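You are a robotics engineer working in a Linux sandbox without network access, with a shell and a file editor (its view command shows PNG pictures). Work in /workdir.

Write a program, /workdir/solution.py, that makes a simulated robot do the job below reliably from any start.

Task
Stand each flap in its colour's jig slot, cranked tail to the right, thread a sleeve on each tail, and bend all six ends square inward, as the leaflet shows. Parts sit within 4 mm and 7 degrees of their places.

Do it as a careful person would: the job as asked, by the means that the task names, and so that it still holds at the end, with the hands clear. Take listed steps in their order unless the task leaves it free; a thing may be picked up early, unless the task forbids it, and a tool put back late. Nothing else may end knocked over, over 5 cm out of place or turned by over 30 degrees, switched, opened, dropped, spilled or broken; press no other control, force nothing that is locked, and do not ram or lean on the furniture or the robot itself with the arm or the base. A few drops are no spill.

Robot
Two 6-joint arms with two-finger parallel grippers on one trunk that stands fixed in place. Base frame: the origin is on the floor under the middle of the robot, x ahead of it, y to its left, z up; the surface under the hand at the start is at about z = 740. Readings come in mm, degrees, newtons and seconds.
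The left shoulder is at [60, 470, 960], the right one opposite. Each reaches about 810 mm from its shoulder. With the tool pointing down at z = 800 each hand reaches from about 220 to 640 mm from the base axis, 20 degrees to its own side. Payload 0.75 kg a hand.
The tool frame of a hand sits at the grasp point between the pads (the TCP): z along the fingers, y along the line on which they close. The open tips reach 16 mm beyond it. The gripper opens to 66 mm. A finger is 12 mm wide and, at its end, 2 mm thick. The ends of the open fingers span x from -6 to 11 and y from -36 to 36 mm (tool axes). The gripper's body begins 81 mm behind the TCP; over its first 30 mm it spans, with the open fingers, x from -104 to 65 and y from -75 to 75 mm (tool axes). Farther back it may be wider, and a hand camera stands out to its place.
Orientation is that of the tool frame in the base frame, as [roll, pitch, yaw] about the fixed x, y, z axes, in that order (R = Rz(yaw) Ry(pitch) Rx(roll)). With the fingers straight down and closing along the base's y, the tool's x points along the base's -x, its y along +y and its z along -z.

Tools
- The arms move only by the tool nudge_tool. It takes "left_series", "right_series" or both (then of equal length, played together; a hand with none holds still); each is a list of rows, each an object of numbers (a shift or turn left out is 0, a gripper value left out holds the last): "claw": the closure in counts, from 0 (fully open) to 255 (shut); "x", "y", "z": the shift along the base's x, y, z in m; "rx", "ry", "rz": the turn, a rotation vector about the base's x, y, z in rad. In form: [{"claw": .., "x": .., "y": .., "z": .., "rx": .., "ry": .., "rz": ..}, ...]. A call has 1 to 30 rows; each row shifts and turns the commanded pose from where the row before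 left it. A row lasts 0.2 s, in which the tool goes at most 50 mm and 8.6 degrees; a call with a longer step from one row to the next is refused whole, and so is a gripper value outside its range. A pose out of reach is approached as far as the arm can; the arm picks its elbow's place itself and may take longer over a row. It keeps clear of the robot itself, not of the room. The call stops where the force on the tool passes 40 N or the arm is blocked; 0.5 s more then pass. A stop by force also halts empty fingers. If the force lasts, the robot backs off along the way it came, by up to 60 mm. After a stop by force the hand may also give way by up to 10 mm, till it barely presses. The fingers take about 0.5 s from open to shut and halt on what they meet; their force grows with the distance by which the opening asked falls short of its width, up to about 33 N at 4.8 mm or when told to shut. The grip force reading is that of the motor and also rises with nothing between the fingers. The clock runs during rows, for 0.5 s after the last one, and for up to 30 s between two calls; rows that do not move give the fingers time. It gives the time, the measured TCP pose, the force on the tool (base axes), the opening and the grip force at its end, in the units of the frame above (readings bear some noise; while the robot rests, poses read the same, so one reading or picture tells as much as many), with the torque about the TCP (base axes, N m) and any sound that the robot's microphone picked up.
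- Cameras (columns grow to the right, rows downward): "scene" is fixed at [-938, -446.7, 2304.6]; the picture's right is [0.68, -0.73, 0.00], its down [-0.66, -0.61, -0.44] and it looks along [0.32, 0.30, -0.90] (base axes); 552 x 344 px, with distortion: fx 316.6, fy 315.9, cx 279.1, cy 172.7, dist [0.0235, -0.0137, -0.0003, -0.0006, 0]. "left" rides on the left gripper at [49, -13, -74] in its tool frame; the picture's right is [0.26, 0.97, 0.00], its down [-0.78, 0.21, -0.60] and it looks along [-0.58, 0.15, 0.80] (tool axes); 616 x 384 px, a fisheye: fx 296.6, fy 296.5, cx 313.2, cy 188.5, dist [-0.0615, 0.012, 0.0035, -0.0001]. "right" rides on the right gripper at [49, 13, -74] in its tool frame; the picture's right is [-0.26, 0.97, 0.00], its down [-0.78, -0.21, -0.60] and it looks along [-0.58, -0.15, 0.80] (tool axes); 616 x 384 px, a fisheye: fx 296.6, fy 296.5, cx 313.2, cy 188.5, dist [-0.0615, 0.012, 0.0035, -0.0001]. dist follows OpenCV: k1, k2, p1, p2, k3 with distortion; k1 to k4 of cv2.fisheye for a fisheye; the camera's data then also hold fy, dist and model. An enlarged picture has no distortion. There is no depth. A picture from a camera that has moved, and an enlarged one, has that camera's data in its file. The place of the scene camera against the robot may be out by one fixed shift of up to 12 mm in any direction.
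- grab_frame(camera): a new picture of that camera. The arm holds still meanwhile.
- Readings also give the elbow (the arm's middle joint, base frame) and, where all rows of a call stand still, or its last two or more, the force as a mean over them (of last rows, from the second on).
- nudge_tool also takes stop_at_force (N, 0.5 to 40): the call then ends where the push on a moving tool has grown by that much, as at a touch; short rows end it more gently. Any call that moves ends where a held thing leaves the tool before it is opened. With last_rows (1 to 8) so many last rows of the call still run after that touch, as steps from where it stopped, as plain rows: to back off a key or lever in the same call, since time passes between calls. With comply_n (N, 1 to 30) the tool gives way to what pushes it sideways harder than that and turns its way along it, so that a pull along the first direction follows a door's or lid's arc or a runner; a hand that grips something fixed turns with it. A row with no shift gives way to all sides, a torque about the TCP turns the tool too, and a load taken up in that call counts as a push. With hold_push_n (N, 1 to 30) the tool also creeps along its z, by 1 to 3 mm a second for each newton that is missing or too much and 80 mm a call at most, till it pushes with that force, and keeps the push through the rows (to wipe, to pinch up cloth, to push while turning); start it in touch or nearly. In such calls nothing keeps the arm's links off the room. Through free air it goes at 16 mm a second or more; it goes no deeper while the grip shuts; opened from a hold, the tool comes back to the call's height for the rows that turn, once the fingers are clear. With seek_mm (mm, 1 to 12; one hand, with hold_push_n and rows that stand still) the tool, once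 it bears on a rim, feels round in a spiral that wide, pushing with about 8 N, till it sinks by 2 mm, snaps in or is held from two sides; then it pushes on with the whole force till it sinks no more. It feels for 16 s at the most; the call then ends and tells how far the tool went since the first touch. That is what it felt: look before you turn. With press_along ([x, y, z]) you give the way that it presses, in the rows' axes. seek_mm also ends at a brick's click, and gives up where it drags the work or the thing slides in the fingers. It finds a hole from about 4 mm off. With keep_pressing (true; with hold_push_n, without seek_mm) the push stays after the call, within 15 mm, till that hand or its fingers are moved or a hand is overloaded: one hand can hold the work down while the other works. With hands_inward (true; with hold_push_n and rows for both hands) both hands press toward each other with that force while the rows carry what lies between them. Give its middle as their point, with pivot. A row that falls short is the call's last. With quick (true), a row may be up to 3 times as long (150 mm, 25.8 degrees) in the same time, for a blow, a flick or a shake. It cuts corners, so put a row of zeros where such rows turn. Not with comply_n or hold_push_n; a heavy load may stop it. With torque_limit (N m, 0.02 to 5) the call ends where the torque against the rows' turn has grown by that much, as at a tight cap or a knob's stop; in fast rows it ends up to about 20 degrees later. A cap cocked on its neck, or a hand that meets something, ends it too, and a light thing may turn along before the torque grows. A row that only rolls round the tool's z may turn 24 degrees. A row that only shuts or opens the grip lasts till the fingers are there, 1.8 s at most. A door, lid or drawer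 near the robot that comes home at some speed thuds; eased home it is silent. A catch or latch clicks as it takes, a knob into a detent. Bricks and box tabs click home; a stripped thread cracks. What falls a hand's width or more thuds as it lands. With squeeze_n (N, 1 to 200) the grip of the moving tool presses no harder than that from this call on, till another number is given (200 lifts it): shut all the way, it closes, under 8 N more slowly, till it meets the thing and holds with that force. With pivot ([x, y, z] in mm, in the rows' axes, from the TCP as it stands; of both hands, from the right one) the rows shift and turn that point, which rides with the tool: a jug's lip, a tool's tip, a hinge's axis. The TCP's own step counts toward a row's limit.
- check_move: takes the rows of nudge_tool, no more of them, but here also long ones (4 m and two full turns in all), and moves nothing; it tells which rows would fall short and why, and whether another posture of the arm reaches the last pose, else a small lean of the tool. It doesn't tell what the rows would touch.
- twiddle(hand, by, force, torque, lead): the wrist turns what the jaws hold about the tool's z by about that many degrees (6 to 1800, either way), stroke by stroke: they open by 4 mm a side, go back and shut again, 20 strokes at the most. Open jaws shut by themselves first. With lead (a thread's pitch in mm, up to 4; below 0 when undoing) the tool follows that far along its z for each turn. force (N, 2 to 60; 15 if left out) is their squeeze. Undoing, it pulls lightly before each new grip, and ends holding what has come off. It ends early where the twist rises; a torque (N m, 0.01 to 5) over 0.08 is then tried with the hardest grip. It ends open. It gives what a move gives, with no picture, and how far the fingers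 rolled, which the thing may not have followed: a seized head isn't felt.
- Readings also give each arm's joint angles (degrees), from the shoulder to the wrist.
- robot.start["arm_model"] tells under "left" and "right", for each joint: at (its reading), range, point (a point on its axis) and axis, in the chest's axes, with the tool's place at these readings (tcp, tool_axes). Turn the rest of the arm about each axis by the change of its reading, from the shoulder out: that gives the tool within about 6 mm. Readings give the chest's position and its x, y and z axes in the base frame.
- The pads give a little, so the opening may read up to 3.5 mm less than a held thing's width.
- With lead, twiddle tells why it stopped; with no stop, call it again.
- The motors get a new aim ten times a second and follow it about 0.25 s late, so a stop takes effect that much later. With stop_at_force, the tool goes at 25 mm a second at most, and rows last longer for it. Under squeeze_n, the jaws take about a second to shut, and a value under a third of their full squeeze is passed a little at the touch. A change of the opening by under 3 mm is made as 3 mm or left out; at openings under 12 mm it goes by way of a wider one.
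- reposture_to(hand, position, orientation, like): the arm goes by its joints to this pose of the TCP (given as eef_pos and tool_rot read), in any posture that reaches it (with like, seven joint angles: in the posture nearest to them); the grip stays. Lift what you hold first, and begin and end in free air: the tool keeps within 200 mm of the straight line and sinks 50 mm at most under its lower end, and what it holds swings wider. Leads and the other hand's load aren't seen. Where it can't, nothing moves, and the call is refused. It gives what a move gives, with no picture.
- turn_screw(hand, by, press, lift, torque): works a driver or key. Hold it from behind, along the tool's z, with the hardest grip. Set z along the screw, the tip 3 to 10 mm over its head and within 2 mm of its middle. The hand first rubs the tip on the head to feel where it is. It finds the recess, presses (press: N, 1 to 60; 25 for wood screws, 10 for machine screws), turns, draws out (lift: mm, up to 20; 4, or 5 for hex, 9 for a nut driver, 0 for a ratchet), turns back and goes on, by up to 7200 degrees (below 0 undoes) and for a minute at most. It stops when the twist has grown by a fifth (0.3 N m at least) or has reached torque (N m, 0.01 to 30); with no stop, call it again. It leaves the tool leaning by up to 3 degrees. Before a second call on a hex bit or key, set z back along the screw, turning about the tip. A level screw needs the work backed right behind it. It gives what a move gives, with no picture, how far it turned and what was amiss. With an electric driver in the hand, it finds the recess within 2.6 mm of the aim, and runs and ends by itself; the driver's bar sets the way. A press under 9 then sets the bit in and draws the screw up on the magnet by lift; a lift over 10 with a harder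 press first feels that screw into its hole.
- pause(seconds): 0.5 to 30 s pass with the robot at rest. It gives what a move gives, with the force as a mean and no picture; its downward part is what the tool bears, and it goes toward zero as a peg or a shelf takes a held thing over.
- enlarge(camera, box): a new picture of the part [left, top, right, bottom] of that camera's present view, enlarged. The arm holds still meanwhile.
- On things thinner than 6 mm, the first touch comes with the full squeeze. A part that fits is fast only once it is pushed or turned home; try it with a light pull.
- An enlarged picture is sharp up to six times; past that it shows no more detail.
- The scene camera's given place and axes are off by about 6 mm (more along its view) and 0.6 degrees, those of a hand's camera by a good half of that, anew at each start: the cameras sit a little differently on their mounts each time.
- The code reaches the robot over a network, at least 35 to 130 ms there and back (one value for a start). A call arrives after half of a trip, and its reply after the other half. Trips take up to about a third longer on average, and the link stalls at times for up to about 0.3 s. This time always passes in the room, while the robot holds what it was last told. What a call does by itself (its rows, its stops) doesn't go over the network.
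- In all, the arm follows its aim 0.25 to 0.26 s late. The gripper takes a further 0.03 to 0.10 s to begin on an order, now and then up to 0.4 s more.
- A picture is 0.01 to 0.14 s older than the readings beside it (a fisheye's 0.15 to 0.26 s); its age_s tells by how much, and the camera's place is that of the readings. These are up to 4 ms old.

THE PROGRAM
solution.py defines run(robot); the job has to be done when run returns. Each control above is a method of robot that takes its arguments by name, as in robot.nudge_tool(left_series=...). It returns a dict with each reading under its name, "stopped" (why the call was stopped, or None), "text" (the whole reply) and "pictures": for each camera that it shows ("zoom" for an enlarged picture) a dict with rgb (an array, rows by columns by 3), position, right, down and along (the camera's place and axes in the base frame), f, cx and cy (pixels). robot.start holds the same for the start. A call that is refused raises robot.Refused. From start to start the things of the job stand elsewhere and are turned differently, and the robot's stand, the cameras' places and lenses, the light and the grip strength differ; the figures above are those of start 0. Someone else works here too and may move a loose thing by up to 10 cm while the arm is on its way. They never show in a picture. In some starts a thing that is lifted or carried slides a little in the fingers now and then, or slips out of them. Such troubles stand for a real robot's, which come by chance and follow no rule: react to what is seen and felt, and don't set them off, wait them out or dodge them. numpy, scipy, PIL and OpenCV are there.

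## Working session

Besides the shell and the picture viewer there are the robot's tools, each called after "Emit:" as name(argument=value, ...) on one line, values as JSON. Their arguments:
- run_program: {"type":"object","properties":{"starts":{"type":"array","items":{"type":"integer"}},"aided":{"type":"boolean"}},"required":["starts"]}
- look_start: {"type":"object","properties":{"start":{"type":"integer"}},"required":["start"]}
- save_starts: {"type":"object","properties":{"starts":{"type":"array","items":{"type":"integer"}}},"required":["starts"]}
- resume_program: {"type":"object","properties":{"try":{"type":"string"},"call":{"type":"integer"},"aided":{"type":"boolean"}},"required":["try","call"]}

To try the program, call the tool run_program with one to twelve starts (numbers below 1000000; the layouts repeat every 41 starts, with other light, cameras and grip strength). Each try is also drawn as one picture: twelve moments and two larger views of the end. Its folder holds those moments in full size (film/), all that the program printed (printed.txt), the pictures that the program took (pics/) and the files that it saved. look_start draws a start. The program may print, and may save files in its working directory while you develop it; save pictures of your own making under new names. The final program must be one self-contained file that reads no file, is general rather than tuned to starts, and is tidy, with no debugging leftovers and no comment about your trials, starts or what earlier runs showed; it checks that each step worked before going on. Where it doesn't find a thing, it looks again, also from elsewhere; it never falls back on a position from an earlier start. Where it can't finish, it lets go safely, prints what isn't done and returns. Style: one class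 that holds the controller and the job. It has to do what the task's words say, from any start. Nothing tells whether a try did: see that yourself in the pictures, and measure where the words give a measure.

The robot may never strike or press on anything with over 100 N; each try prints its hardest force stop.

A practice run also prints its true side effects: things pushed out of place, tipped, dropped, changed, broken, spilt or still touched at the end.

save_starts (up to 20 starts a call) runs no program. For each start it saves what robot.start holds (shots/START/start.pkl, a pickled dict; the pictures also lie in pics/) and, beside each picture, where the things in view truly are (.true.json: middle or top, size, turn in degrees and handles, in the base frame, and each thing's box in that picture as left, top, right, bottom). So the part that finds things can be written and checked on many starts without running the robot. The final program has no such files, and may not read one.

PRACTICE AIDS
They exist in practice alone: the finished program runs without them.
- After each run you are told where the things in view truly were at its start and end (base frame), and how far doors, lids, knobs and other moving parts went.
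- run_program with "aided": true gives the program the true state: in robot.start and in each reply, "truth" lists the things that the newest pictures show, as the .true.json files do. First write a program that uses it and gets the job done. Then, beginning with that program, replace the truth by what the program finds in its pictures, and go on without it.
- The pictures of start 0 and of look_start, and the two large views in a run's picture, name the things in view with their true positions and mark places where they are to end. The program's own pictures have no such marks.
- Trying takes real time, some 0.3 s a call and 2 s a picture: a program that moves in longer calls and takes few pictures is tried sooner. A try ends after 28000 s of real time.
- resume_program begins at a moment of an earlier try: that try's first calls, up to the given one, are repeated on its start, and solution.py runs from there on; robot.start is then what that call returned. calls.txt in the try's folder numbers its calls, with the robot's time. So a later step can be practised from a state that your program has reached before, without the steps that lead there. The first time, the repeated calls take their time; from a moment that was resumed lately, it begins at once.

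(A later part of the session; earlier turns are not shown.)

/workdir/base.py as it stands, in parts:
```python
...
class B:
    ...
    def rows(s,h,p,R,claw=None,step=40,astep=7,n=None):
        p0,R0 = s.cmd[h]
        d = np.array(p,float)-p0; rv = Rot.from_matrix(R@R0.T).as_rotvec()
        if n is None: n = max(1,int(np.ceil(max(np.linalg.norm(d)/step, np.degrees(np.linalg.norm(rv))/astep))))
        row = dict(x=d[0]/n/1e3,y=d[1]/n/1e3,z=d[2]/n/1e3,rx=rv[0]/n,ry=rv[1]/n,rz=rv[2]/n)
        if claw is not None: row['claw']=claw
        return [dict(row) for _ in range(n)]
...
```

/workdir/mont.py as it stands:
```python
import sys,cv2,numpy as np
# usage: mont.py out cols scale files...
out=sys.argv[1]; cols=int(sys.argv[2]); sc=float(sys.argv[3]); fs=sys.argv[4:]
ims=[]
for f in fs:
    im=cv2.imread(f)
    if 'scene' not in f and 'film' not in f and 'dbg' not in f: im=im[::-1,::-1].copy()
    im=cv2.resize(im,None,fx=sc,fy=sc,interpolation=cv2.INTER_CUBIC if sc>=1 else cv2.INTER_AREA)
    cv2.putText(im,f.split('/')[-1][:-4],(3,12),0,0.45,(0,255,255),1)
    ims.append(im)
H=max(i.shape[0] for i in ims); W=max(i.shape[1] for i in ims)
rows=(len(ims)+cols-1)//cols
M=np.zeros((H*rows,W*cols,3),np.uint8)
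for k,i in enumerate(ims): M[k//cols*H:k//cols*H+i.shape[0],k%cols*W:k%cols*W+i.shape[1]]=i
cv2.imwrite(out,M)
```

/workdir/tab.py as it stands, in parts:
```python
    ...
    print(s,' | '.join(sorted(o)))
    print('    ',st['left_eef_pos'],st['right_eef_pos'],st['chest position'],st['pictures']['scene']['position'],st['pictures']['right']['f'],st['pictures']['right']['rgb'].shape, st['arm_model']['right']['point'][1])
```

```bash
cd /workdir; P=runs/006_start0/pics; head -20 runs/006_start0/printed.txt; Z=($(ls $P/*zoom.png)); python3 mont.py v.png 3 0.9 ${Z[@]:0:6}; python3 -c "import matplotlib; print(matplotlib.__version__)"; python3 -c "
import pickle,numpy as np
L=pickle.load(open('runs/006_start0/log.pkl','rb'))
for l in L[:80]: print(l[0],np.round(np.array(l[1])-[460,-280,940],1),l[2],l[3])
"
```

```text
go right [ 400 -200 1000] err [-3.1 -0.9  6.2] [ 0.6 -0.6 -0.3] F [0.6, 0.7, 1.4] None t 1.2
go left [ 400  130 1100] err [-3.8  1.6 -3.8] [ 0.5  1.9 -0.6] F [-4.9, 1.4, -1.5] None t 4.7
280.6363875371216 201.0978863878558
2.37 times; it has an f, cx and cy of its own (616, 616, 3) 702.2
go right [ 400 -200 1000] err [-4.1 -2.   4. ] [ 0.2 -0.1 -0.2] F [-2.0, -0.7, 0.0] None t 6.0
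2.37 times; it has an f, cx and cy of its own (616, 616, 3) 702.2
0.48 times; it has an f, cx and cy of its own (616, 616, 3) 143.6
1.02 times; it has an f, cx and cy of its own (616, 616, 3) 301.6
go right [ 400 -200 1000] err [-0.7 -3.5  0. ] [-1.7 -0.1  0.3] F [-3.8, -2.9, -0.3] None t 10.9
2.37 times; it has an f, cx and cy of its own (616, 616, 3) 702.2
go right [ 400 -200 1000] err [-0.4 -3.1 -0.2] [-1.7 -0.   0.2] F [-3.8, -4.0, -1.6] None t 12.1
2.37 times; it has an f, cx and cy of its own (616, 616, 3) 702.2
go left [ 300  300 1100] err [-1.9 -3.1 -2.3] [ 0.2  0.7 -0.6] F [0.4, -0.7, -2.6] None t 17.3
go right [ 460 -280  940] err [-0.9  1.1  5. ] [ 0.8 -0.5  0. ] F [1.7, 1.1, 1.7] None t 20.5
go right [ 461. -280.  940.] err [-2.1  1.3  4.8] [ 0.8 -0.4  0.1] F [0.5, 0.5, 2.6] None t 21.2
go right [ 462. -280.  940.] err [-3.1  1.3  3.5] [ 0.8 -0.3  0.1] F [-0.8, 0.2, 0.9] None t 22.0
go right [ 463. -280.  940.] err [-3.9  0.5  2. ] [ 0.7 -0.1  0.1] F [-2.4, -0.4, 0.3] None t 22.7
go right [ 464. -280.  940.] err [-4.8  0.5  1.4] [0.6 0.  0.1] F [-3.8, -1.3, -0.2] None t 23.5
go right [ 465. -280.  940.] err [-5.1 -0.6 -0.1] [0.5 0.3 0.1] F [-4.8, -1.6, -2.1] None t 24.3
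go right [ 466. -280.  940.] err [-5.3 -0.7  0.1] [0.5 0.3 0.1] F [-5.4, -1.5, -0.5] None t 25.1
[ 461. -280.  940.] [-1.1  1.3  4.8] [179.2, 0.4, -179.9] [25.4, 18.4, 0.0, 87.4, 0.6, 73.5, 25.1]
[ 462. -280.  940.] [-1.1  1.3  3.5] [179.2, 0.3, -179.9] [25.4, 18.5, 0.0, 87.4, 0.6, 73.5, 25.0]
[ 463. -280.  940.] [-0.9  0.5  2. ] [179.3, 0.1, -179.9] [25.3, 18.7, 0.0, 87.4, 0.6, 73.6, 24.9]
[ 464. -280.  940.] [-0.8  0.5  1.4] [179.4, 0.0, -179.9] [25.2, 18.8, 0.0, 87.3, 0.6, 73.6, 24.9]
[ 465. -280.  940.] [-0.1 -0.6 -0.1] [179.5, -0.3, -179.9] [25.1, 19.2, 0.0, 87.1, 0.6, 73.8, 24.8]
[ 466. -280.  940.] [ 0.7 -0.7  0.1] [179.5, -0.3, -179.9] [25.0, 19.3, 0.0, 86.8, 0.6, 73.9, 24.7]
[ 467. -280.  940.] [ 1.2 -0.6  0.2] [179.5, -0.3, -179.9] [25.0, 19.4, 0.0, 86.7, 0.6, 74.0, 24.7]
[ 468. -280.  940.] [ 2.7 -0.1 -0.3] [179.5, -0.4, -179.9] [25.0, 19.8, 0.0, 86.3, 0.6, 74.2, 24.6]
[ 469. -280.  940.] [3.6 0.1 0.4] [179.5, -0.3, -179.9] [25.0, 19.8, 0.0, 86.1, 0.6, 74.3, 24.6]
[ 470. -280.  940.] [ 3.9 -0.1 -0.1] [179.5, -0.4, -179.9] [24.9, 20.0, 0.0, 85.9, 0.6, 74.3, 24.5]
[ 469. -280.  940.] [4.3 0.  0.4] [179.5, -0.3, -179.9] [24.9, 20.0, 0.0, 85.8, 0.6, 74.4, 24.5]
[ 468. -280.  940.] [ 4.8 -0.1  0.4] [179.5, -0.3, -179.9] [24.9, 20.0, 0.0, 85.8, 0.6, 74.3, 24.5]
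[ 467. -280.  940.] [ 4.9 -0.1  0.3] [179.5, -0.3, -179.9] [24.9, 20.0, 0.0, 85.8, 0.6, 74.3, 24.5]
[ 466. -280.  940.] [ 4.9 -0.1  0.3] [179.5, -0.3, -179.9] [24.9, 20.0, 0.0, 85.8, 0.6, 74.3, 24.5]
[ 465. -280.  940.] [ 4.7 -0.1 -0.4] [179.5, -0.3, -179.9] [24.9, 20.0, 0.0, 85.9, 0.6, 74.1, 24.5]
[ 464. -280.  940.] [ 4.4 -0.2 -0.7] [179.5, -0.3, -179.9] [24.9, 20.0, 0.0, 86.0, 0.6, 74.1, 24.5]
[ 463. -280.  940.] [ 2.9 -1.2 -2.9] [179.6, -0.5, -179.9] [24.9, 20.0, 0.0, 86.4, 0.6, 74.0, 24.5]
[ 462. -280.  940.] [ 1.8 -1.6 -4.5] [179.7, -0.7, -179.9] [24.8, 20.0, 0.0, 86.8, 0.6, 73.8, 24.5]
[ 461. -280.  940.] [ 1.5 -1.8 -5.1] [179.7, -0.7, -179.9] [24.9, 19.9, 0.0, 87.0, 0.6, 73.7, 24.5]
[ 460. -280.  940.] [ 0.4 -2.2 -5.4] [179.7, -0.7, -179.9] [24.9, 19.7, 0.0, 87.4, 0.6, 73.5, 24.6]
[ 459. -280.  940.] [-0.9 -2.6 -4.7] [179.7, -0.7, -179.9] [24.9, 19.4, 0.0, 87.6, 0.6, 73.4, 24.6]
[ 458. -280.  940.] [-1.  -2.6 -4.7] [179.7, -0.7, -179.9] [24.9, 19.4, 0.0, 87.7, 0.6, 73.4, 24.6]
[ 457. -280.  940.] [-1.3 -2.7 -4.9] [179.7, -0.7, 179.9] [24.9, 19.3, 0.0, 87.9, 0.6, 73.4, 24.7]
[ 456. -280.  940.] [-2.8 -3.3 -3.9] [179.6, -0.6, 179.9] [24.9, 19.0, 0.0, 88.2, 0.6, 73.3, 24.7]
[ 455. -280.  940.] [-4.4 -2.7 -4.3] [179.7, -0.7, -180.0] [25.0, 18.8, 0.0, 88.5, 0.6, 73.2, 24.9]
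[ 454. -280.  940.] [-5.1 -3.  -5.1] [179.7, -0.7, -180.0] [25.1, 18.8, 0.0, 88.8, 0.6, 73.0, 24.9]
[ 453. -280.  940.] [-6.3 -3.5 -4.2] [179.7, -0.7, 179.9] [25.1, 18.4, 0.0, 89.1, 0.7, 73.0, 24.9]
[ 452. -280.  940.] [-6.4 -3.5 -4.2] [179.7, -0.7, -180.0] [25.1, 18.4, 0.0, 89.2, 0.7, 73.0, 24.9]
[ 451. -280.  940.] [-7.6 -3.5 -4. ] [179.7, -0.7, 179.9] [25.1, 18.2, 0.0, 89.4, 0.7, 72.9, 24.9]
[ 450. -280.  940.] [-9.4 -2.8 -3.7] [179.7, -0.7, -180.0] [25.3, 17.9, 0.0, 89.7, 0.7, 72.8, 25.1]
[ 451. -280.  940.] [-9.4 -2.7 -3.7] [179.6, -0.6, 180.0] [25.3, 17.9, 0.0, 89.8, 0.7, 72.8, 25.1]
[ 452. -280.  940.] [-9.4 -2.6 -3.6] [179.6, -0.6, 180.0] [25.3, 17.9, 0.0, 89.8, 0.7, 72.8, 25.1]
[ 453. -280.  940.] [-9.6 -2.6 -3.5] [179.6, -0.7, 180.0] [25.4, 17.9, 0.0, 89.8, 0.7, 72.8, 25.1]
[ 454. -280.  940.] [-9.6 -2.6 -3.4] [179.7, -0.7, 180.0] [25.4, 17.9, 0.0, 89.7, 0.7, 72.9, 25.1]
[ 455. -280.  940.] [-9.2 -2.6 -2.6] [179.6, -0.7, -180.0] [25.4, 17.9, 0.0, 89.6, 0.7, 73.0, 25.1]
[ 456. -280.  940.] [-7.9 -1.7 -0.4] [179.5, -0.5, -180.0] [25.4, 17.9, 0.0, 89.1, 0.7, 73.3, 25.1]
[ 457. -280.  940.] [-7.1 -1.3  0.6] [179.5, -0.3, 180.0] [25.4, 18.0, 0.0, 88.8, 0.7, 73.3, 25.1]
[ 458. -280.  940.] [-6.2 -0.8  1. ] [179.5, -0.3, 180.0] [25.4, 18.1, 0.0, 88.5, 0.7, 73.5, 25.1]
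[ 459. -280.  940.] [-5.3 -0.4  0.4] [179.5, -0.4, 180.0] [25.4, 18.3, 0.0, 88.3, 0.7, 73.5, 25.1]
[ 460. -280.  940.] [-5.  -0.3  0.8] [179.5, -0.3, -180.0] [25.4, 18.3, 0.0, 88.2, 0.7, 73.6, 25.1]
[ 460. -279.  940.] [-4.1  0.1  0.3] [179.5, -0.3, -180.0] [25.3, 18.5, 0.0, 88.0, 0.7, 73.6, 25.1]
[ 460. -278.  940.] [-3.3  0.4  1.1] [179.4, -0.3, -180.0] [25.3, 18.6, 0.0, 87.7, 0.7, 73.8, 25.1]
[ 460. -277.  940.] [-3.2  0.5  1.2] [179.4, -0.3, -180.0] [25.3, 18.6, 0.0, 87.7, 0.7, 73.8, 25.1]
[ 460. -276.  940.] [-3.   0.5  0.9] [179.4, -0.3, -180.0] [25.3, 18.7, 0.0, 87.6, 0.7, 73.8, 25.1]
[ 460. -275.  940.] [-2.2  0.7  0.9] [179.4, -0.3, -180.0] [25.3, 18.9, 0.0, 87.4, 0.7, 73.8, 25.2]
[ 460. -274.  940.] [-2.   0.9  1. ] [179.4, -0.3, -180.0] [25.4, 18.9, 0.0, 87.4, 0.7, 73.8, 25.2]
[ 460. -273.  940.] [-2.3  1.6  1. ] [179.4, -0.2, -180.0] [25.4, 18.9, 0.0, 87.4, 0.7, 73.8, 25.3]
[ 460. -272.  940.] [-1.8  2.8  0.6] [179.4, -0.3, -180.0] [25.5, 19.1, 0.0, 87.1, 0.7, 73.9, 25.3]
[ 460. -271.  940.] [-2.6  4.   0. ] [179.5, -0.4, 180.0] [25.7, 19.2, 0.0, 87.1, 0.7, 73.9, 25.5]
[ 460. -270.  940.] [-2.8  5.3  0.5] [179.5, -0.3, 180.0] [25.9, 19.2, 0.0, 87.0, 0.7, 73.9, 25.7]
[ 460. -271.  940.] [-2.7  5.4  0.8] [179.5, -0.3, 180.0] [25.9, 19.2, 0.0, 86.9, 0.7, 74.0, 25.7]
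[ 460. -272.  940.] [-2.6  5.5  0.8] [179.5, -0.3, 180.0] [25.9, 19.2, 0.0, 86.9, 0.7, 74.0, 25.7]
[ 460. -273.  940.] [-2.5  5.6  0.9] [179.4, -0.3, 180.0] [25.9, 19.2, 0.0, 86.9, 0.7, 74.0, 25.7]
[ 460. -274.  940.] [-2.4  5.6  0.9] [179.4, -0.3, 180.0] [25.9, 19.2, 0.0, 86.9, 0.7, 74.0, 25.7]
[ 460. -275.  940.] [-2.4  5.7  0.8] [179.4, -0.3, 180.0] [25.9, 19.2, 0.0, 86.9, 0.7, 73.9, 25.7]
[ 460. -276.  940.] [-2.3  5.6  0.7] [179.4, -0.2, 180.0] [25.9, 19.2, 0.0, 86.9, 0.7, 73.9, 25.7]
[ 460. -277.  940.] [-1.7  5.5  0.7] [179.3, -0.1, -179.9] [25.9, 19.2, 0.0, 86.9, 0.7, 73.7, 25.5]
[ 460. -278.  940.] [-2.   5.3  0.2] [179.4, -0.1, -179.9] [25.9, 19.2, 0.0, 87.0, 0.7, 73.7, 25.5]
[ 460. -279.  940.] [-2.2  3.9 -0.8] [179.4, -0.3, -179.9] [25.7, 19.2, 0.0, 87.2, 0.7, 73.7, 25.3]
[ 460. -280.  940.] [-2.1  2.8 -0.8] [179.4, -0.3, -179.9] [25.6, 19.2, 0.0, 87.2, 0.7, 73.7, 25.2]
[ 460. -281.  940.] [-1.5  1.7 -1.4] [179.5, -0.3, -179.9] [25.4, 19.2, 0.0, 87.4, 0.7, 73.6, 25.0]
[ 460. -282.  940.] [-1.2  0.8 -1.5] [179.5, -0.3, -179.9] [25.3, 19.2, 0.0, 87.4, 0.7, 73.5, 24.9]
[ 460. -283.  940.] [-1.6 -1.1 -3.5] [179.5, -0.5, -179.9] [25.1, 19.2, 0.0, 87.8, 0.7, 73.3, 24.7]
[ 460. -284.  940.] [-1.4 -2.2 -3.6] [179.5, -0.5, -179.9] [24.9, 19.2, 0.0, 87.8, 0.7, 73.3, 24.6]
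[ 460. -285.  940.] [-1.  -3.2 -3.7] [179.5, -0.5, -179.9] [24.8, 19.2, 0.0, 87.9, 0.7, 73.3, 24.4]
[ 460. -286.  940.] [-2.1 -4.4 -4.8] [179.6, -0.7, -179.9] [24.7, 19.1, 0.0, 88.2, 0.7, 73.3, 24.3]
[ 460. -287.  940.] [-1.5 -5.8 -3.9] [179.6, -0.6, -179.9] [24.5, 18.9, 0.0, 88.3, 0.7, 73.2, 24.2]
[ 460. -288.  940.] [-2.5 -6.2 -4.7] [179.6, -0.7, -179.9] [24.5, 18.9, 0.0, 88.5, 0.7, 73.2, 24.1]
[ 460. -289.  940.] [-2.3 -7.7 -4.9] [179.6, -0.7, -179.9] [24.3, 18.8, 0.0, 88.6, 0.7, 73.1, 24.0]
[ 460. -290.  940.] [-2.  -8.3 -5.1] [179.6, -0.8, -179.9] [24.2, 18.8, 0.0, 88.6, 0.7, 73.2, 23.8]
[ 460. -289.  940.] [-2.1 -8.5 -4.9] [179.6, -0.8, -179.9] [24.2, 18.8, 0.0, 88.6, 0.7, 73.2, 23.8]
[ 460. -288.  940.] [-2.1 -8.6 -4.8] [179.6, -0.8, -179.9] [24.2, 18.8, 0.0, 88.6, 0.7, 73.2, 23.8]
[ 460. -287.  940.] [-2.7 -8.9 -4.4] [179.7, -1.0, -179.9] [24.2, 18.8, 0.0, 88.6, 0.7, 73.4, 23.8]
[ 460. -286.  940.] [-2.7 -8.9 -4.2] [179.7, -1.0, -179.9] [24.2, 18.8, 0.0, 88.6, 0.7, 73.5, 23.8]
[ 460. -285.  940.] [-2.6 -8.8 -4. ] [179.7, -0.9, -179.9] [24.2, 18.8, 0.0, 88.5, 0.7, 73.5, 23.8]
[ 460. -284.  940.] [-2.5 -8.7 -3.9] [179.7, -0.9, -180.0] [24.2, 18.8, 0.0, 88.5, 0.7, 73.5, 23.9]
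[ 460. -283.  940.] [-2.2 -8.7 -3.7] [179.7, -0.9, -180.0] [24.2, 18.8, 0.0, 88.5, 0.7, 73.5, 24.0]
[ 460. -282.  940.] [-1.9 -7.2 -2.2] [179.6, -0.7, 180.0] [24.4, 18.8, 0.0, 88.2, 0.7, 73.6, 24.2]
[ 460. -281.  940.] [-2.  -6.6 -2.1] [179.6, -0.7, 180.0] [24.5, 18.7, 0.0, 88.2, 0.7, 73.6, 24.2]
[ 460. -280.  940.] [-2.6 -4.7 -1.9] [179.6, -0.6, 180.0] [24.7, 18.7, 0.0, 88.2, 0.7, 73.5, 24.5]Traceback (most recent call last):
  File "<string>", line 1, in <module>
    import matplotlib; print(matplotlib.__version__)
    ^^^^^^^^^^^^^^^^^
ModuleNotFoundError: No module named 'matplotlib'
```

View /workdir/v.png

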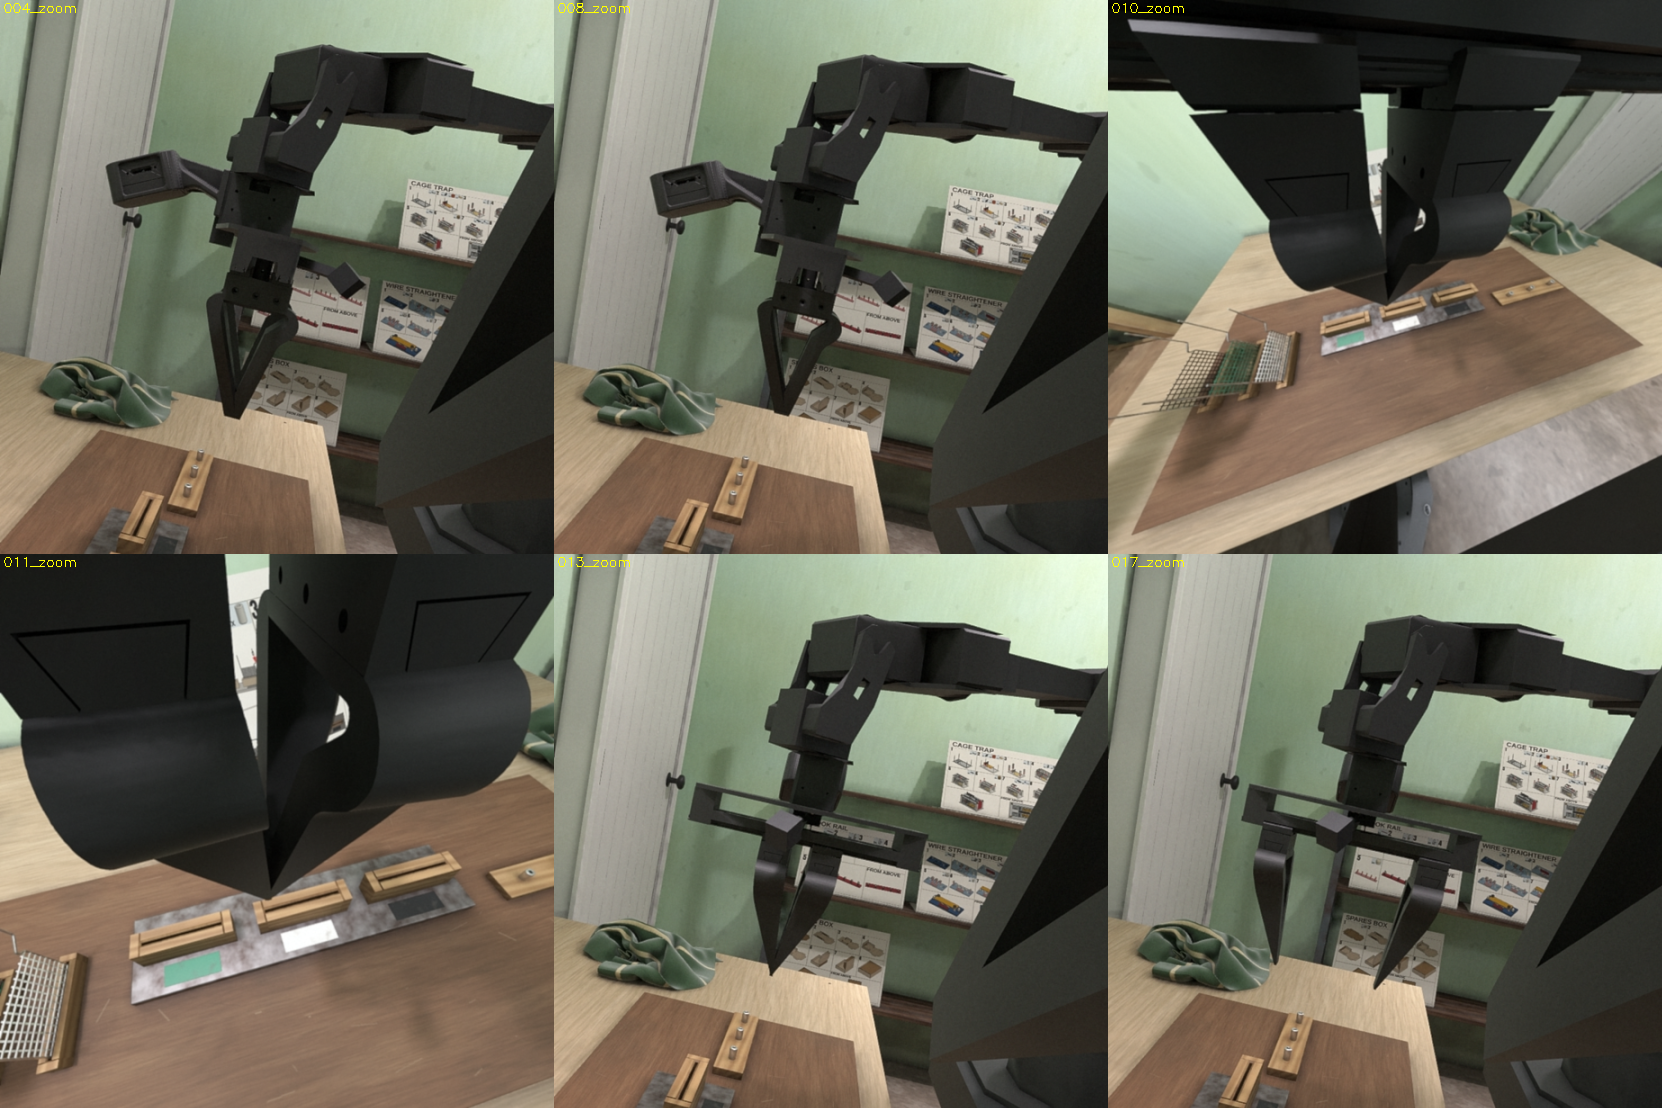

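```bash
cd /workdir; python3 mont.py v.png 4 0.7 $(for s in 2 3 4 5 6 8 11 12 14 15 18 21 26 28 32 33 34 35 38 39; do echo shots/$s/pics/000_right.png; done)
```

```text
(no output)
```

View /workdir/v.png

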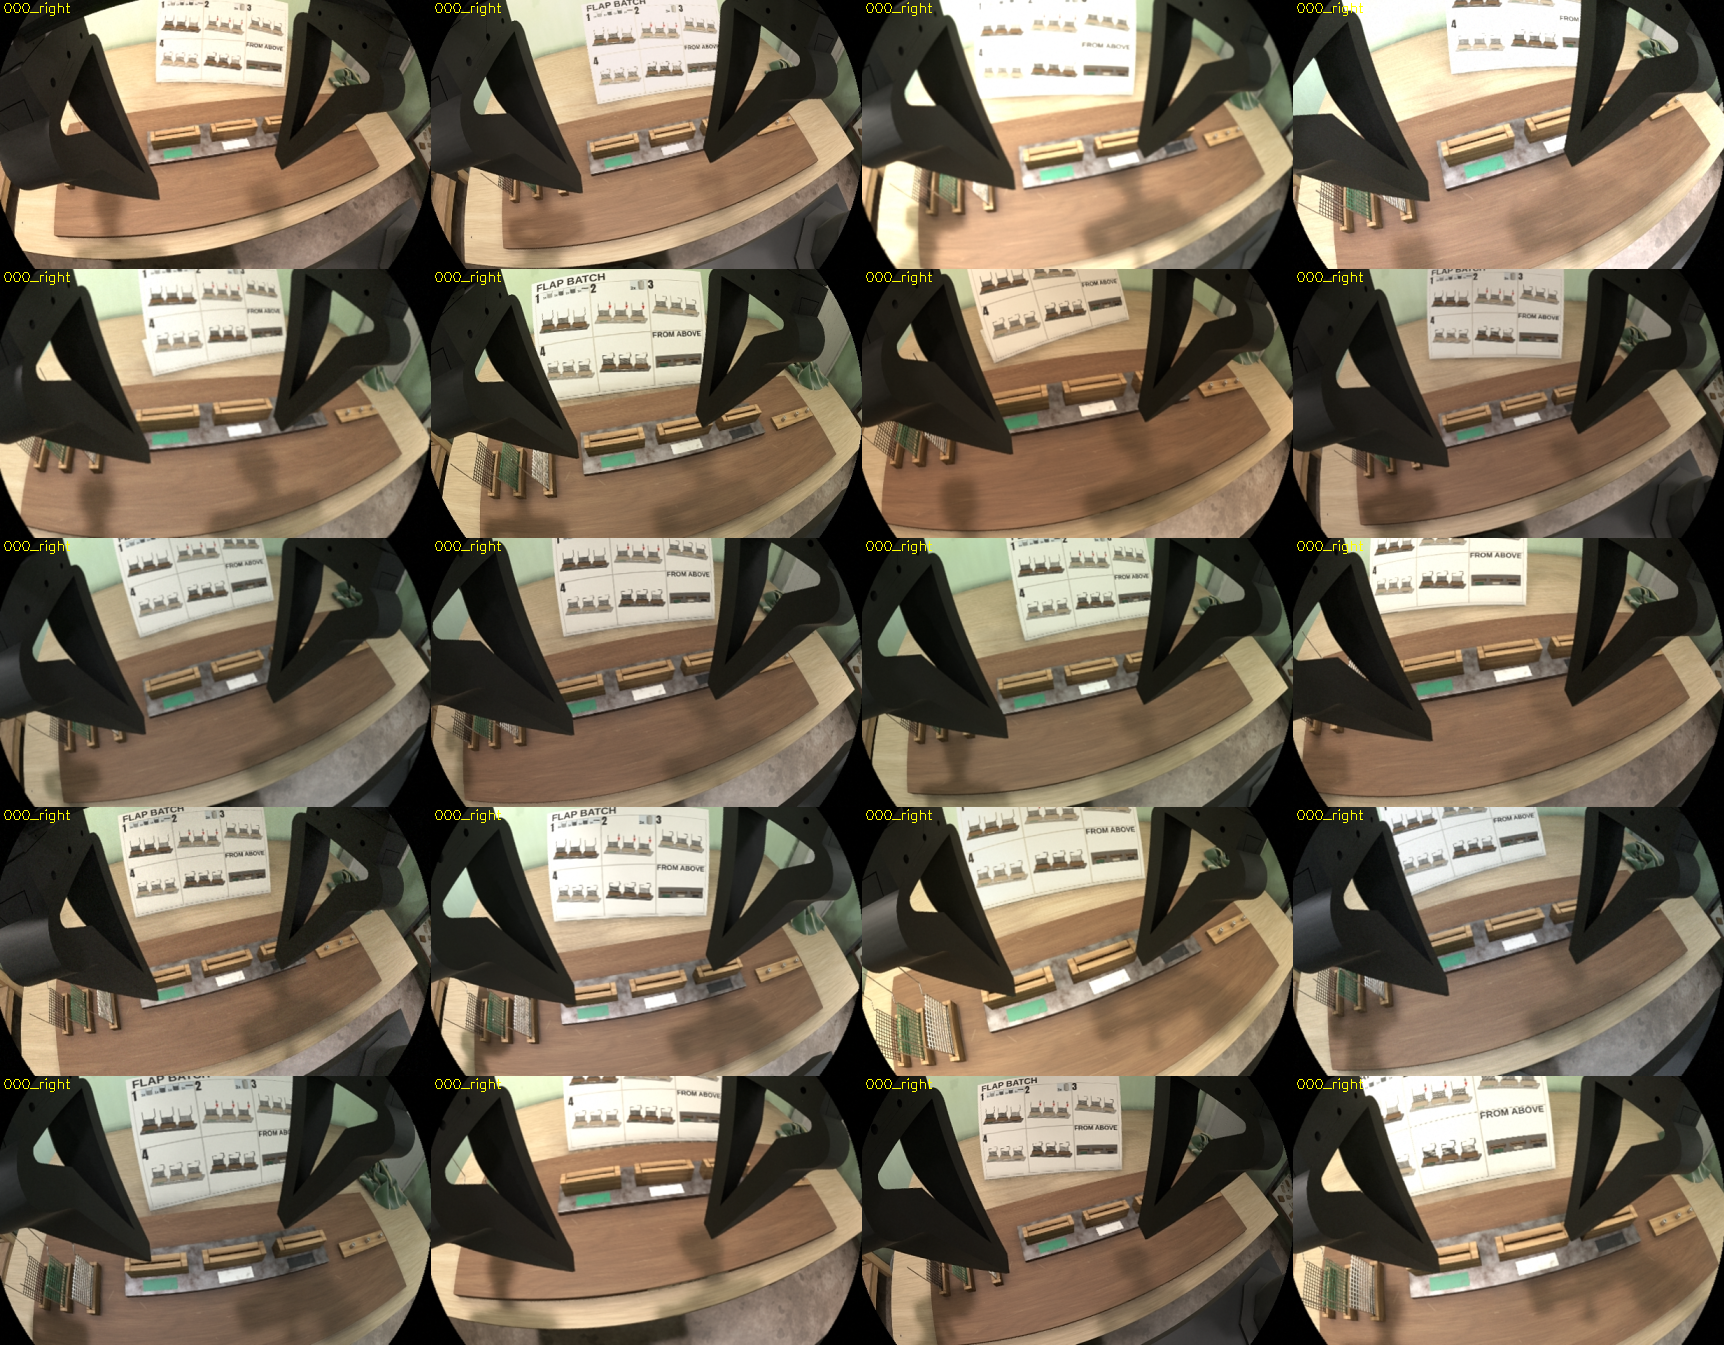

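```bash
cd /workdir; cat > kin.py <<'E'
import numpy as np
from scipy.spatial.transform import Rotation as Rot
def rpy(r): return Rot.from_euler('xyz', r, degrees=True).as_matrix()
J=[0,1,3,4,5,6]
class Kin:
    def __init__(s,start,h):
        m=start['arm_model'][h]
        s.at=np.radians(np.array(m['at'])[J]); s.pt=np.array(m['point'])[J]+[0,0,960]; a=np.array(m['axis'])[J]; s.ax=a/np.linalg.norm(a,axis=1)[:,None]
        s.p0=np.array(m['tcp'])+[0,0,960]; s.R0=Rot.from_matrix(np.array(m['tool_axes']).T).as_matrix()
        s.lim=np.radians(np.array(m['range'])[J])
    def fk(s,q,jac=False):
        R=np.eye(3); t=np.zeros(3); A=[];P=[]
        Rs=Rot.from_rotvec(s.ax*(q-s.at)[:,None]).as_matrix()
        for i in range(6):
            A.append(R@s.ax[i]); P.append(R@s.pt[i]+t)
            t=t+R@(s.pt[i]-Rs[i]@s.pt[i]); R=R@Rs[i]
        p=R@s.p0+t
        if not jac: return p,R@s.R0
        A=np.array(A);P=np.array(P)
        return p,R@s.R0,np.vstack([np.cross(A,p-P).T,A.T]),A,P
    def ik(s,p,R,q):
        q=q.copy()
        for _ in range(50):
            a,B,Jm,_,_=s.fk(q,True)
            e=np.r_[p-a,Rot.from_matrix(R@B.T).as_rotvec()]
            d=np.linalg.solve(Jm,e); m=np.abs(d).max()
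            q+=d*min(1,0.3/max(m,1e-12))
            if m<1e-7: break
        return q
E
python3 - <<'E'
import pickle,numpy as np
from kin import *
np.set_printoptions(precision=2,suppress=True,linewidth=150)
for s in range(0,12):
    st=pickle.load(open(f'shots/{s}/start.pkl','rb'))
    h='right'; p=st['pictures'][h]; R=rpy(st[h+'_tool_rot']); t=np.array(st[h+'_eef_pos'])
    k=Kin(st,h); a,B=k.fk(np.zeros(6))
    print(s,R.T@(p['position']-t),R.T@p['along'],R.T@p['right'],p['f'],p['cx'],p['cy'],a)
st=pickle.load(open(f'shots/0/start.pkl','rb')); k=Kin(st,'right')
print(k.fk(np.zeros(6),True)[3:],k.fk(np.zeros(6))[1])
L=pickle.load(open('runs/006_start0/log.pkl','rb'))
DOWN = np.array([[-1,0,0],[0,1,0],[0,0,-1.]])
q=k.at
for l in L[:120:2]:
    qc=k.ik(l[0],DOWN,q); qm=k.ik(np.array(l[1]),rpy(l[2]),q)
    print(l[0],np.degrees(qm-qc),np.degrees(qm)-np.array(l[3])[J])
E
```

```text
0 [ 48.29  11.88 -74.53] [-0.58 -0.15  0.8 ] [-0.26  0.97 -0.  ] 296.6 313.2 188.5 [ 119.54 -469.95 1759.72]
1 [ 47.79  12.99 -74.65] [-0.58 -0.15  0.8 ] [-0.26  0.97  0.  ] 296.6 313.2 188.5 [ 119.37 -470.04 1759.77]
2 [ 48.48  12.52 -73.85] [-0.58 -0.15  0.8 ] [-0.26  0.97 -0.  ] 296.6 313.2 188.5 [ 119.48 -469.98 1759.71]
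3 [ 47.8   12.38 -74.9 ] [-0.58 -0.15  0.8 ] [-0.26  0.97  0.  ] 296.6 313.2 188.5 [ 119.4  -470.01 1759.7 ]
4 [ 47.96  12.4  -74.52] [-0.58 -0.15  0.8 ] [-0.26  0.97 -0.  ] 296.6 313.2 188.5 [ 119.39 -470.01 1759.73]
5 [ 47.74  13.27 -74.94] [-0.58 -0.15  0.8 ] [-0.26  0.97  0.  ] 296.6 313.2 188.5 [ 119.45 -470.08 1759.77]
6 [ 48.18  12.66 -74.46] [-0.58 -0.16  0.8 ] [-0.26  0.97  0.  ] 296.6 313.2 188.5 [ 119.55 -470.02 1759.78]
7 [ 49.4   12.16 -74.87] [-0.58 -0.15  0.8 ] [-0.26  0.97  0.  ] 296.6 313.2 188.5 [ 119.36 -469.96 1759.66]
8 [ 48.86  13.58 -74.45] [-0.58 -0.15  0.8 ] [-0.26  0.97  0.  ] 296.6 313.2 188.5 [ 119.53 -469.92 1759.72]
9 [ 48.9   12.15 -74.36] [-0.58 -0.15  0.8 ] [-0.26  0.97  0.  ] 296.6 313.2 188.5 [ 119.43 -470.   1759.7 ]
10 [ 48.96  13.65 -74.57] [-0.58 -0.15  0.8 ] [-0.26  0.97  0.  ] 296.6 313.2 188.5 [ 119.61 -469.99 1759.57]
11 [ 48.36  11.99 -75.18] [-0.58 -0.15  0.8 ] [-0.26  0.97 -0.  ] 296.6 313.2 188.5 [ 119.52 -469.96 1759.77]
(array([[ 0.,  0.,  1.],
       [ 0.,  1.,  0.],
       [ 0.,  1., -0.],
       [ 0.,  0.,  1.],
       [ 0.,  1., -0.],
       [ 0.,  0.,  1.]]), array([[  60.  , -470.  ,  911.9 ],
       [  60.  , -470.  ,  960.  ],
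       [ 119.61, -470.01, 1260.  ],
       [ 119.56, -469.96, 1459.92],
       [ 119.58, -469.98, 1559.98],
       [ 119.62, -470.02, 1664.7 ]])) [[ 1. -0. -0.]
 [ 0.  1.  0.]
 [ 0. -0.  1.]]
[ 461. -280.  940.] [ 0.02 -0.96  0.52  0.58 -0.26 -0.24] [-0.03  0.01 -0.07 -0.01  0.11 -0.05]
[ 463. -280.  940.] [ 0.01 -0.97  1.1   0.62 -0.52 -0.27] [-0.05  0.03 -0.01  0.03 -0.06  0.02]
[ 465. -280.  940.] [-0.05 -0.86  1.35  0.6  -0.43 -0.32] [-0.02 -0.02  0.02  0.02  0.01 -0.04]
[ 467. -280.  940.] [-0.01 -1.    1.51  0.6  -0.45 -0.28] [ 0.01 -0.02  0.05  0.02 -0.02 -0.01]
[ 469. -280.  940.] [ 0.04 -0.89  1.31  0.6  -0.35 -0.22] [-0.04  0.03 -0.09  0.02 -0.04  0.04]
[ 469. -280.  940.] [-0.01 -0.78  1.13  0.6  -0.29 -0.27] [ 0.01 -0.06  0.04  0.02 -0.07  0.09]
[ 467. -280.  940.] [-0.16 -0.34  0.47  0.6  -0.07 -0.42] [-0.03  0.04 -0.09  0.02  0.06  0.05]
[ 465. -280.  940.] [-0.25  0.    0.08  0.6  -0.02 -0.52] [-0.02  0.04 -0.06  0.02  0.12  0.06]
[ 463. -280.  940.] [-0.39  0.23  0.22  0.6  -0.17 -0.66] [-0.05 -0.07  0.11  0.01 -0.11  0.03]
[ 461. -280.  940.] [-0.49  0.55  0.17  0.59 -0.21 -0.76] [-0.04  0.02 -0.03  0.   -0.04  0.04]
[ 459. -280.  940.] [-0.57  0.4   0.32  0.59 -0.21 -0.84] [-0.    0.03  0.05  0.    0.08 -0.03]
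[ 457. -280.  940.] [-0.67  0.67 -0.05  0.59 -0.11 -0.74] [ 0.    0.06 -0.11  0.01 -0.    0.08]
[ 455. -280.  940.] [-0.61  0.45  0.17  0.59 -0.11 -0.78] [ 0.07  0.02  0.01  0.01  0.02 -0.05]
[ 453. -280.  940.] [-0.72  0.4   0.23  0.59 -0.13 -0.79] [-0.01  0.03 -0.02 -0.09  0.04  0.05]
[ 451. -280.  940.] [-0.76  0.5   0.04  0.6  -0.04 -0.83] [ 0.06  0.01 -0.01 -0.09  0.06  0.12]
[ 451. -280.  940.] [-0.58  0.17  0.49  0.65 -0.28 -0.78] [ 0.03 -0.03  0.04 -0.04 -0.09 -0.02]
[ 453. -280.  940.] [-0.46 -0.14  0.92  0.69 -0.31 -0.67] [-0.06 -0.01 -0.03  0.01  0.05 -0.03]
[ 455. -280.  940.] [-0.37 -0.46  1.22  0.69 -0.3  -0.58] [-0.09  0.   -0.03  0.01  0.04 -0.05]
[ 457. -280.  940.] [-0.19 -0.78  1.07  0.61 -0.23 -0.36] [-0.01 -0.09  0.11 -0.08 -0.02  0.06]
[ 459. -280.  940.] [-0.09 -0.68  0.96  0.65 -0.13 -0.27] [-0.03  0.05 -0.02 -0.04  0.06  0.03]
[ 460. -279.  940.] [-0.14 -0.74  1.07  0.61 -0.28 -0.31] [ 0.08  0.04  0.01 -0.08 -0.05  0.06]
[ 460. -277.  940.] [-0.42 -0.79  0.98  0.7  -0.17 -0.61] [ 0.04  0.05 -0.02  0.01 -0.06 -0.01]
[ 460. -275.  940.] [-0.68 -0.75  0.98  0.7  -0.21 -0.87] [ 0.01 -0.06  0.03  0.01 -0.02 -0.14]
[ 460. -273.  940.] [-0.78 -0.93  1.23  0.65 -0.38 -0.96] [ 0.04 -0.06  0.02 -0.03 -0.09 -0.1 ]
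[ 460. -271.  940.] [-0.71 -0.75  1.16  0.65 -0.27 -0.89] [ 0.04 -0.02  0.   -0.04  0.01  0.  ]
[ 460. -271.  940.] [-0.52 -0.76  1.01  0.6  -0.2  -0.69] [ 0.03 -0.03  0.05 -0.08 -0.02  0.  ]
[ 460. -273.  940.] [-0.32 -0.58  0.71  0.7  -0.13 -0.51] [-0.   -0.01  0.    0.01 -0.04 -0.05]
[ 460. -275.  940.] [-0.09 -0.38  0.43  0.7  -0.04 -0.28] [ 0.    0.02 -0.02  0.01  0.06 -0.05]
[ 460. -277.  940.] [ 0.08 -0.26  0.26  0.7  -0.22 -0.21] [-0.06 -0.02  0.06  0.02 -0.01 -0.01]
[ 460. -279.  940.] [ 0.16 -0.08  0.29  0.7  -0.19 -0.14] [-0.02 -0.01  0.03  0.01 -0.07  0.03]
[ 460. -281.  940.] [ 0.14  0.08  0.16  0.61 -0.18 -0.13] [ 0.03 -0.01 -0.05 -0.08 -0.04  0.1 ]
[ 460. -283.  940.] [ 0.01  0.23  0.35  0.69 -0.33 -0.29] [-0.03 -0.01 -0.02  0.01  0.02  0.01]
[ 460. -285.  940.] [-0.03  0.34  0.23  0.69 -0.31 -0.33] [-0.01 -0.06 -0.01  0.01 -0.04  0.03]
[ 460. -287.  940.] [-0.05  0.3   0.32  0.64 -0.24 -0.34] [ 0.03  0.05 -0.08 -0.05  0.05 -0.01]
[ 460. -289.  940.] [-0.02  0.29  0.53  0.68 -0.35 -0.32] [ 0.03 -0.01  0.07 -0.   -0.04 -0.03]
[ 460. -289.  940.] [-0.14  0.33  0.48  0.72 -0.24 -0.45] [ 0.    0.02  0.02  0.04 -0.03  0.04]
[ 460. -287.  940.] [-0.39  0.16  0.64  0.71 -0.01 -0.7 ] [-0.01  0.01 -0.05  0.03  0.08  0.03]
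[ 460. -285.  940.] [-0.6  -0.05  0.89  0.67 -0.13 -0.9 ] [ 0.02 -0.05  0.06 -0.02 -0.06  0.07]
[ 460. -283.  940.] [-0.85 -0.15  0.98  0.67 -0.13 -1.04] [ 0.01  0.01 -0.09 -0.02  0.03 -0.04]
[ 460. -281.  940.] [-0.85 -0.35  0.96  0.68 -0.14 -1.04] [-0.06  0.06 -0.05 -0.   -0.   -0.01]
[ 460. -280.  941.] [-0.72 -0.4   1.2   0.73 -0.46 -0.93] [-0.02 -0.06  0.05  0.05 -0.01 -0.08]
[ 460. -280.  943.] [-0.65 -0.28  0.93  0.64 -0.27 -0.83] [ 0.06 -0.05  0.05 -0.05  0.02  0.02]
[ 460. -280.  945.] [-0.62 -0.21  1.16  0.64 -0.57 -0.69] [-0.01 -0.08  0.04 -0.05 -0.04  0.06]
[ 460. -280.  947.] [-0.6  -0.04  1.21  0.72 -0.38 -0.69] [ 0.01 -0.01 -0.06  0.03  0.1  -0.04]
[ 460. -280.  949.] [-0.56  0.05  1.33  0.71 -0.37 -0.65] [ 0.05  0.08  0.02  0.03 -0.05  0.01]
[ 460. -280.  949.] [-0.54  0.    1.11  0.71 -0.11 -0.72] [-0.03  0.03  0.01  0.02  0.01 -0.07]
[ 460. -280.  947.] [-0.52 -0.09  0.77  0.63 -0.08 -0.69] [-0.02  0.04  0.01 -0.06 -0.01 -0.04]
[ 460. -280.  945.] [-0.52 -0.27  0.6   0.69 -0.08 -0.7 ] [-0.01 -0.04  0.08  0.   -0.05 -0.05]
[ 460. -280.  943.] [-0.52 -0.31  0.29  0.7  -0.19 -0.71] [-0.02  0.03  0.01  0.02  0.   -0.06]
[ 460. -280.  941.] [-0.51 -0.48  0.29  0.67 -0.32 -0.6 ] [-0.   -0.04  0.04 -0.02 -0.07  0.05]
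[ 460. -280.  939.] [-0.51 -0.6   0.42  0.67 -0.34 -0.6 ] [ 0.   -0.05  0.1  -0.02 -0.03  0.05]
[ 460. -280.  937.] [-0.49 -0.7   0.24  0.67 -0.06 -0.68] [ 0.02 -0.04  0.05 -0.02 -0.09 -0.03]
[ 460. -280.  935.] [-0.49 -0.76  0.    0.72  0.11 -0.7 ] [ 0.02  0.01  0.04  0.04 -0.06 -0.05]
[ 460. -280.  933.] [-0.51 -0.81 -0.08  0.68  0.15 -0.71] [ 0.    0.07 -0.12 -0.01  0.05 -0.06]
[ 460. -280.  931.] [-0.51 -0.96  0.35  0.72 -0.04 -0.63] [-0.01  0.04  0.02  0.04  0.02  0.02]
[ 460. -280.  931.] [-0.45 -0.88  0.45  0.68 -0.3  -0.66] [ 0.06  0.02  0.03 -0.   -0.05 -0.01]
[ 460. -280.  933.] [-0.45 -0.76  0.7   0.67 -0.45 -0.66] [ 0.06  0.03  0.05 -0.01 -0.06 -0.01]
[ 460. -280.  935.] [-0.45 -0.66  0.93  0.71 -0.47 -0.67] [ 0.05 -0.09  0.06  0.02 -0.03 -0.02]
[ 460. -280.  937.] [-0.44 -0.46  1.    0.65 -0.39 -0.63] [ 0.06  0.01 -0.09 -0.03 -0.02  0.02]
[ 460. -280.  939.] [-0.42 -0.44  1.33  0.69 -0.43 -0.62] [-0.02 -0.09  0.11  0.   -0.02  0.03]
```

```bash
cd /workdir; cat > solution.py <<'E'
import sys; sys.path.insert(0,'/workdir')
from base import *
from kin import *
def run(robot):
    b=B(robot); h='right'; k=Kin(robot.start,h)
    p=np.array([460,-280,940.])
    r=robot.reposture_to(hand=h,position=list(p),orientation=[180,0,180]); print(r['text'])
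    b.cmd[h]=(p,DOWN); b.last=r
    q0=k.ik(p,DOWN,k.at); q=q0.copy()
    log=[]
    def step(q):
        a,R=k.fk(q); r=robot.nudge_tool(right_series=b.rows(h,a,R)); b.cmd[h]=(a,R)
        log.append((q.copy(),r['right_eef_pos'],r['right_tool_rot'],r['right_joint angles'],r['right_wrist_force'],r['right_torque']))
    for j in range(6):
        for d in [1.5]+[0.05]*12+[-0.2]*6+[-0.05]*14+[-0.2]:
            q[j]+=np.radians(d); step(q)
    pickle.dump(log,open('log.pkl','wb'))
    open('printed_end.txt','w').write('x')
E
```

```text
(no output)
```

Emit:
run_program(starts=[0], aided=true)

```text
start 0: the program ran to its end; ended at 156 s after 205 calls; force stops 0; side effects: none; picture: runs/007_start0/film.png
truly, at the start (base frame, mm): green leaf flap middle [435.0, 88.0, 820.0], turned 0.0 degrees; barrel sleeve middle [430.0, -510.0, 775.0], turned -90.0 degrees; white leaf flap middle [435.0, 23.0, 820.0], turned 0.0 degrees; barrel sleeve middle [430.0, -570.0, 775.0], turned -90.0 degrees; black leaf flap middle [435.0, 153.0, 820.0], turned 0.0 degrees; barrel sleeve middle [430.0, -630.0, 775.0], turned -90.0 degrees; black flap leg end middle [390.0, 155.0, 880.0], turned to -0.0 degrees (shut -110.0, open 110.0); green flap leg end middle [390.0, 90.0, 880.0], turned to -0.0 degrees (shut -110.0, open 110.0); white flap leg end middle [390.0, 25.0, 880.0], turned to 0.0 degrees (shut -110.0, open 110.0); flap jig middle [460.0, -240.0, 781.0], turned -90.0 degrees; flap work board middle [430.0, -240.0, 760.0], turned -90.0 degrees
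truly, at the end (base frame, mm): green leaf flap middle [435.0, 88.0, 820.0], turned 0.0 degrees; barrel sleeve middle [430.0, -510.0, 775.0], turned -90.0 degrees; white leaf flap middle [435.0, 23.0, 820.0], turned 0.0 degrees; barrel sleeve middle [430.0, -570.0, 775.0], turned -90.0 degrees; black leaf flap middle [435.0, 153.0, 820.0], turned 0.0 degrees; barrel sleeve middle [430.0, -630.0, 775.0], turned -90.0 degrees; flap jig middle [460.0, -240.0, 781.0], turned -90.0 degrees; flap work board middle [430.0, -240.0, 760.0], turned -90.0 degrees; flap batch leaflet middle [785.0, -228.0, 873.0], turned -73.0 degrees
truly, parts that move: black flap leg end turns from -110 (shut) to 110 (open) degrees: -0 at the start, -0 to -0 on the way, -0 at the end; green flap leg end turns from -110 (shut) to 110 (open) degrees: -0 at the start, -0 to -0 on the way, -0 at the end; white flap leg end turns from -110 (shut) to 110 (open) degrees: 0 at the start, 0 to 0 on the way, 0 at the end
t: 1.3
left_eef_pos: [314.3, 163.8, 1060.5]
left_tool_rot: [179.2, -0.7, 179.8]
left_wrist_force: [0.5, -1.6, 1.3]
left_torque: [0.03, 0.02, 0.04]
left_gripper_width: 66.0
left_finger_force: 0.0
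left_joint angles: [50.3, 8.3, 0.0, 79.5, 0.0, 93.3, 50.1]
left_elbow: [125.2, 391.0, 1248.1]
right_eef_pos: [459.3, -279.8, 937.1]
right_tool_rot: [-179.6, -0.3, 179.8]
right_wrist_force: [0.5, 0.4, 1.2]
right_torque: [-0.05, 0.05, -0.03]
right_gripper_width: 66.0
right_finger_force: 0.1
right_joint angles: [25.6, 19.6, 0.0, 87.1, -0.2, 73.9, 25.8]
right_elbow: [201.0, -402.1, 1223.0]
chest position: [-0.1, 0.2, 960.0]
chest axes: [[1.0, 0.0, 0.0], [0.0, 1.0, 0.0], [0.0, 0.0, 1.0]]
```

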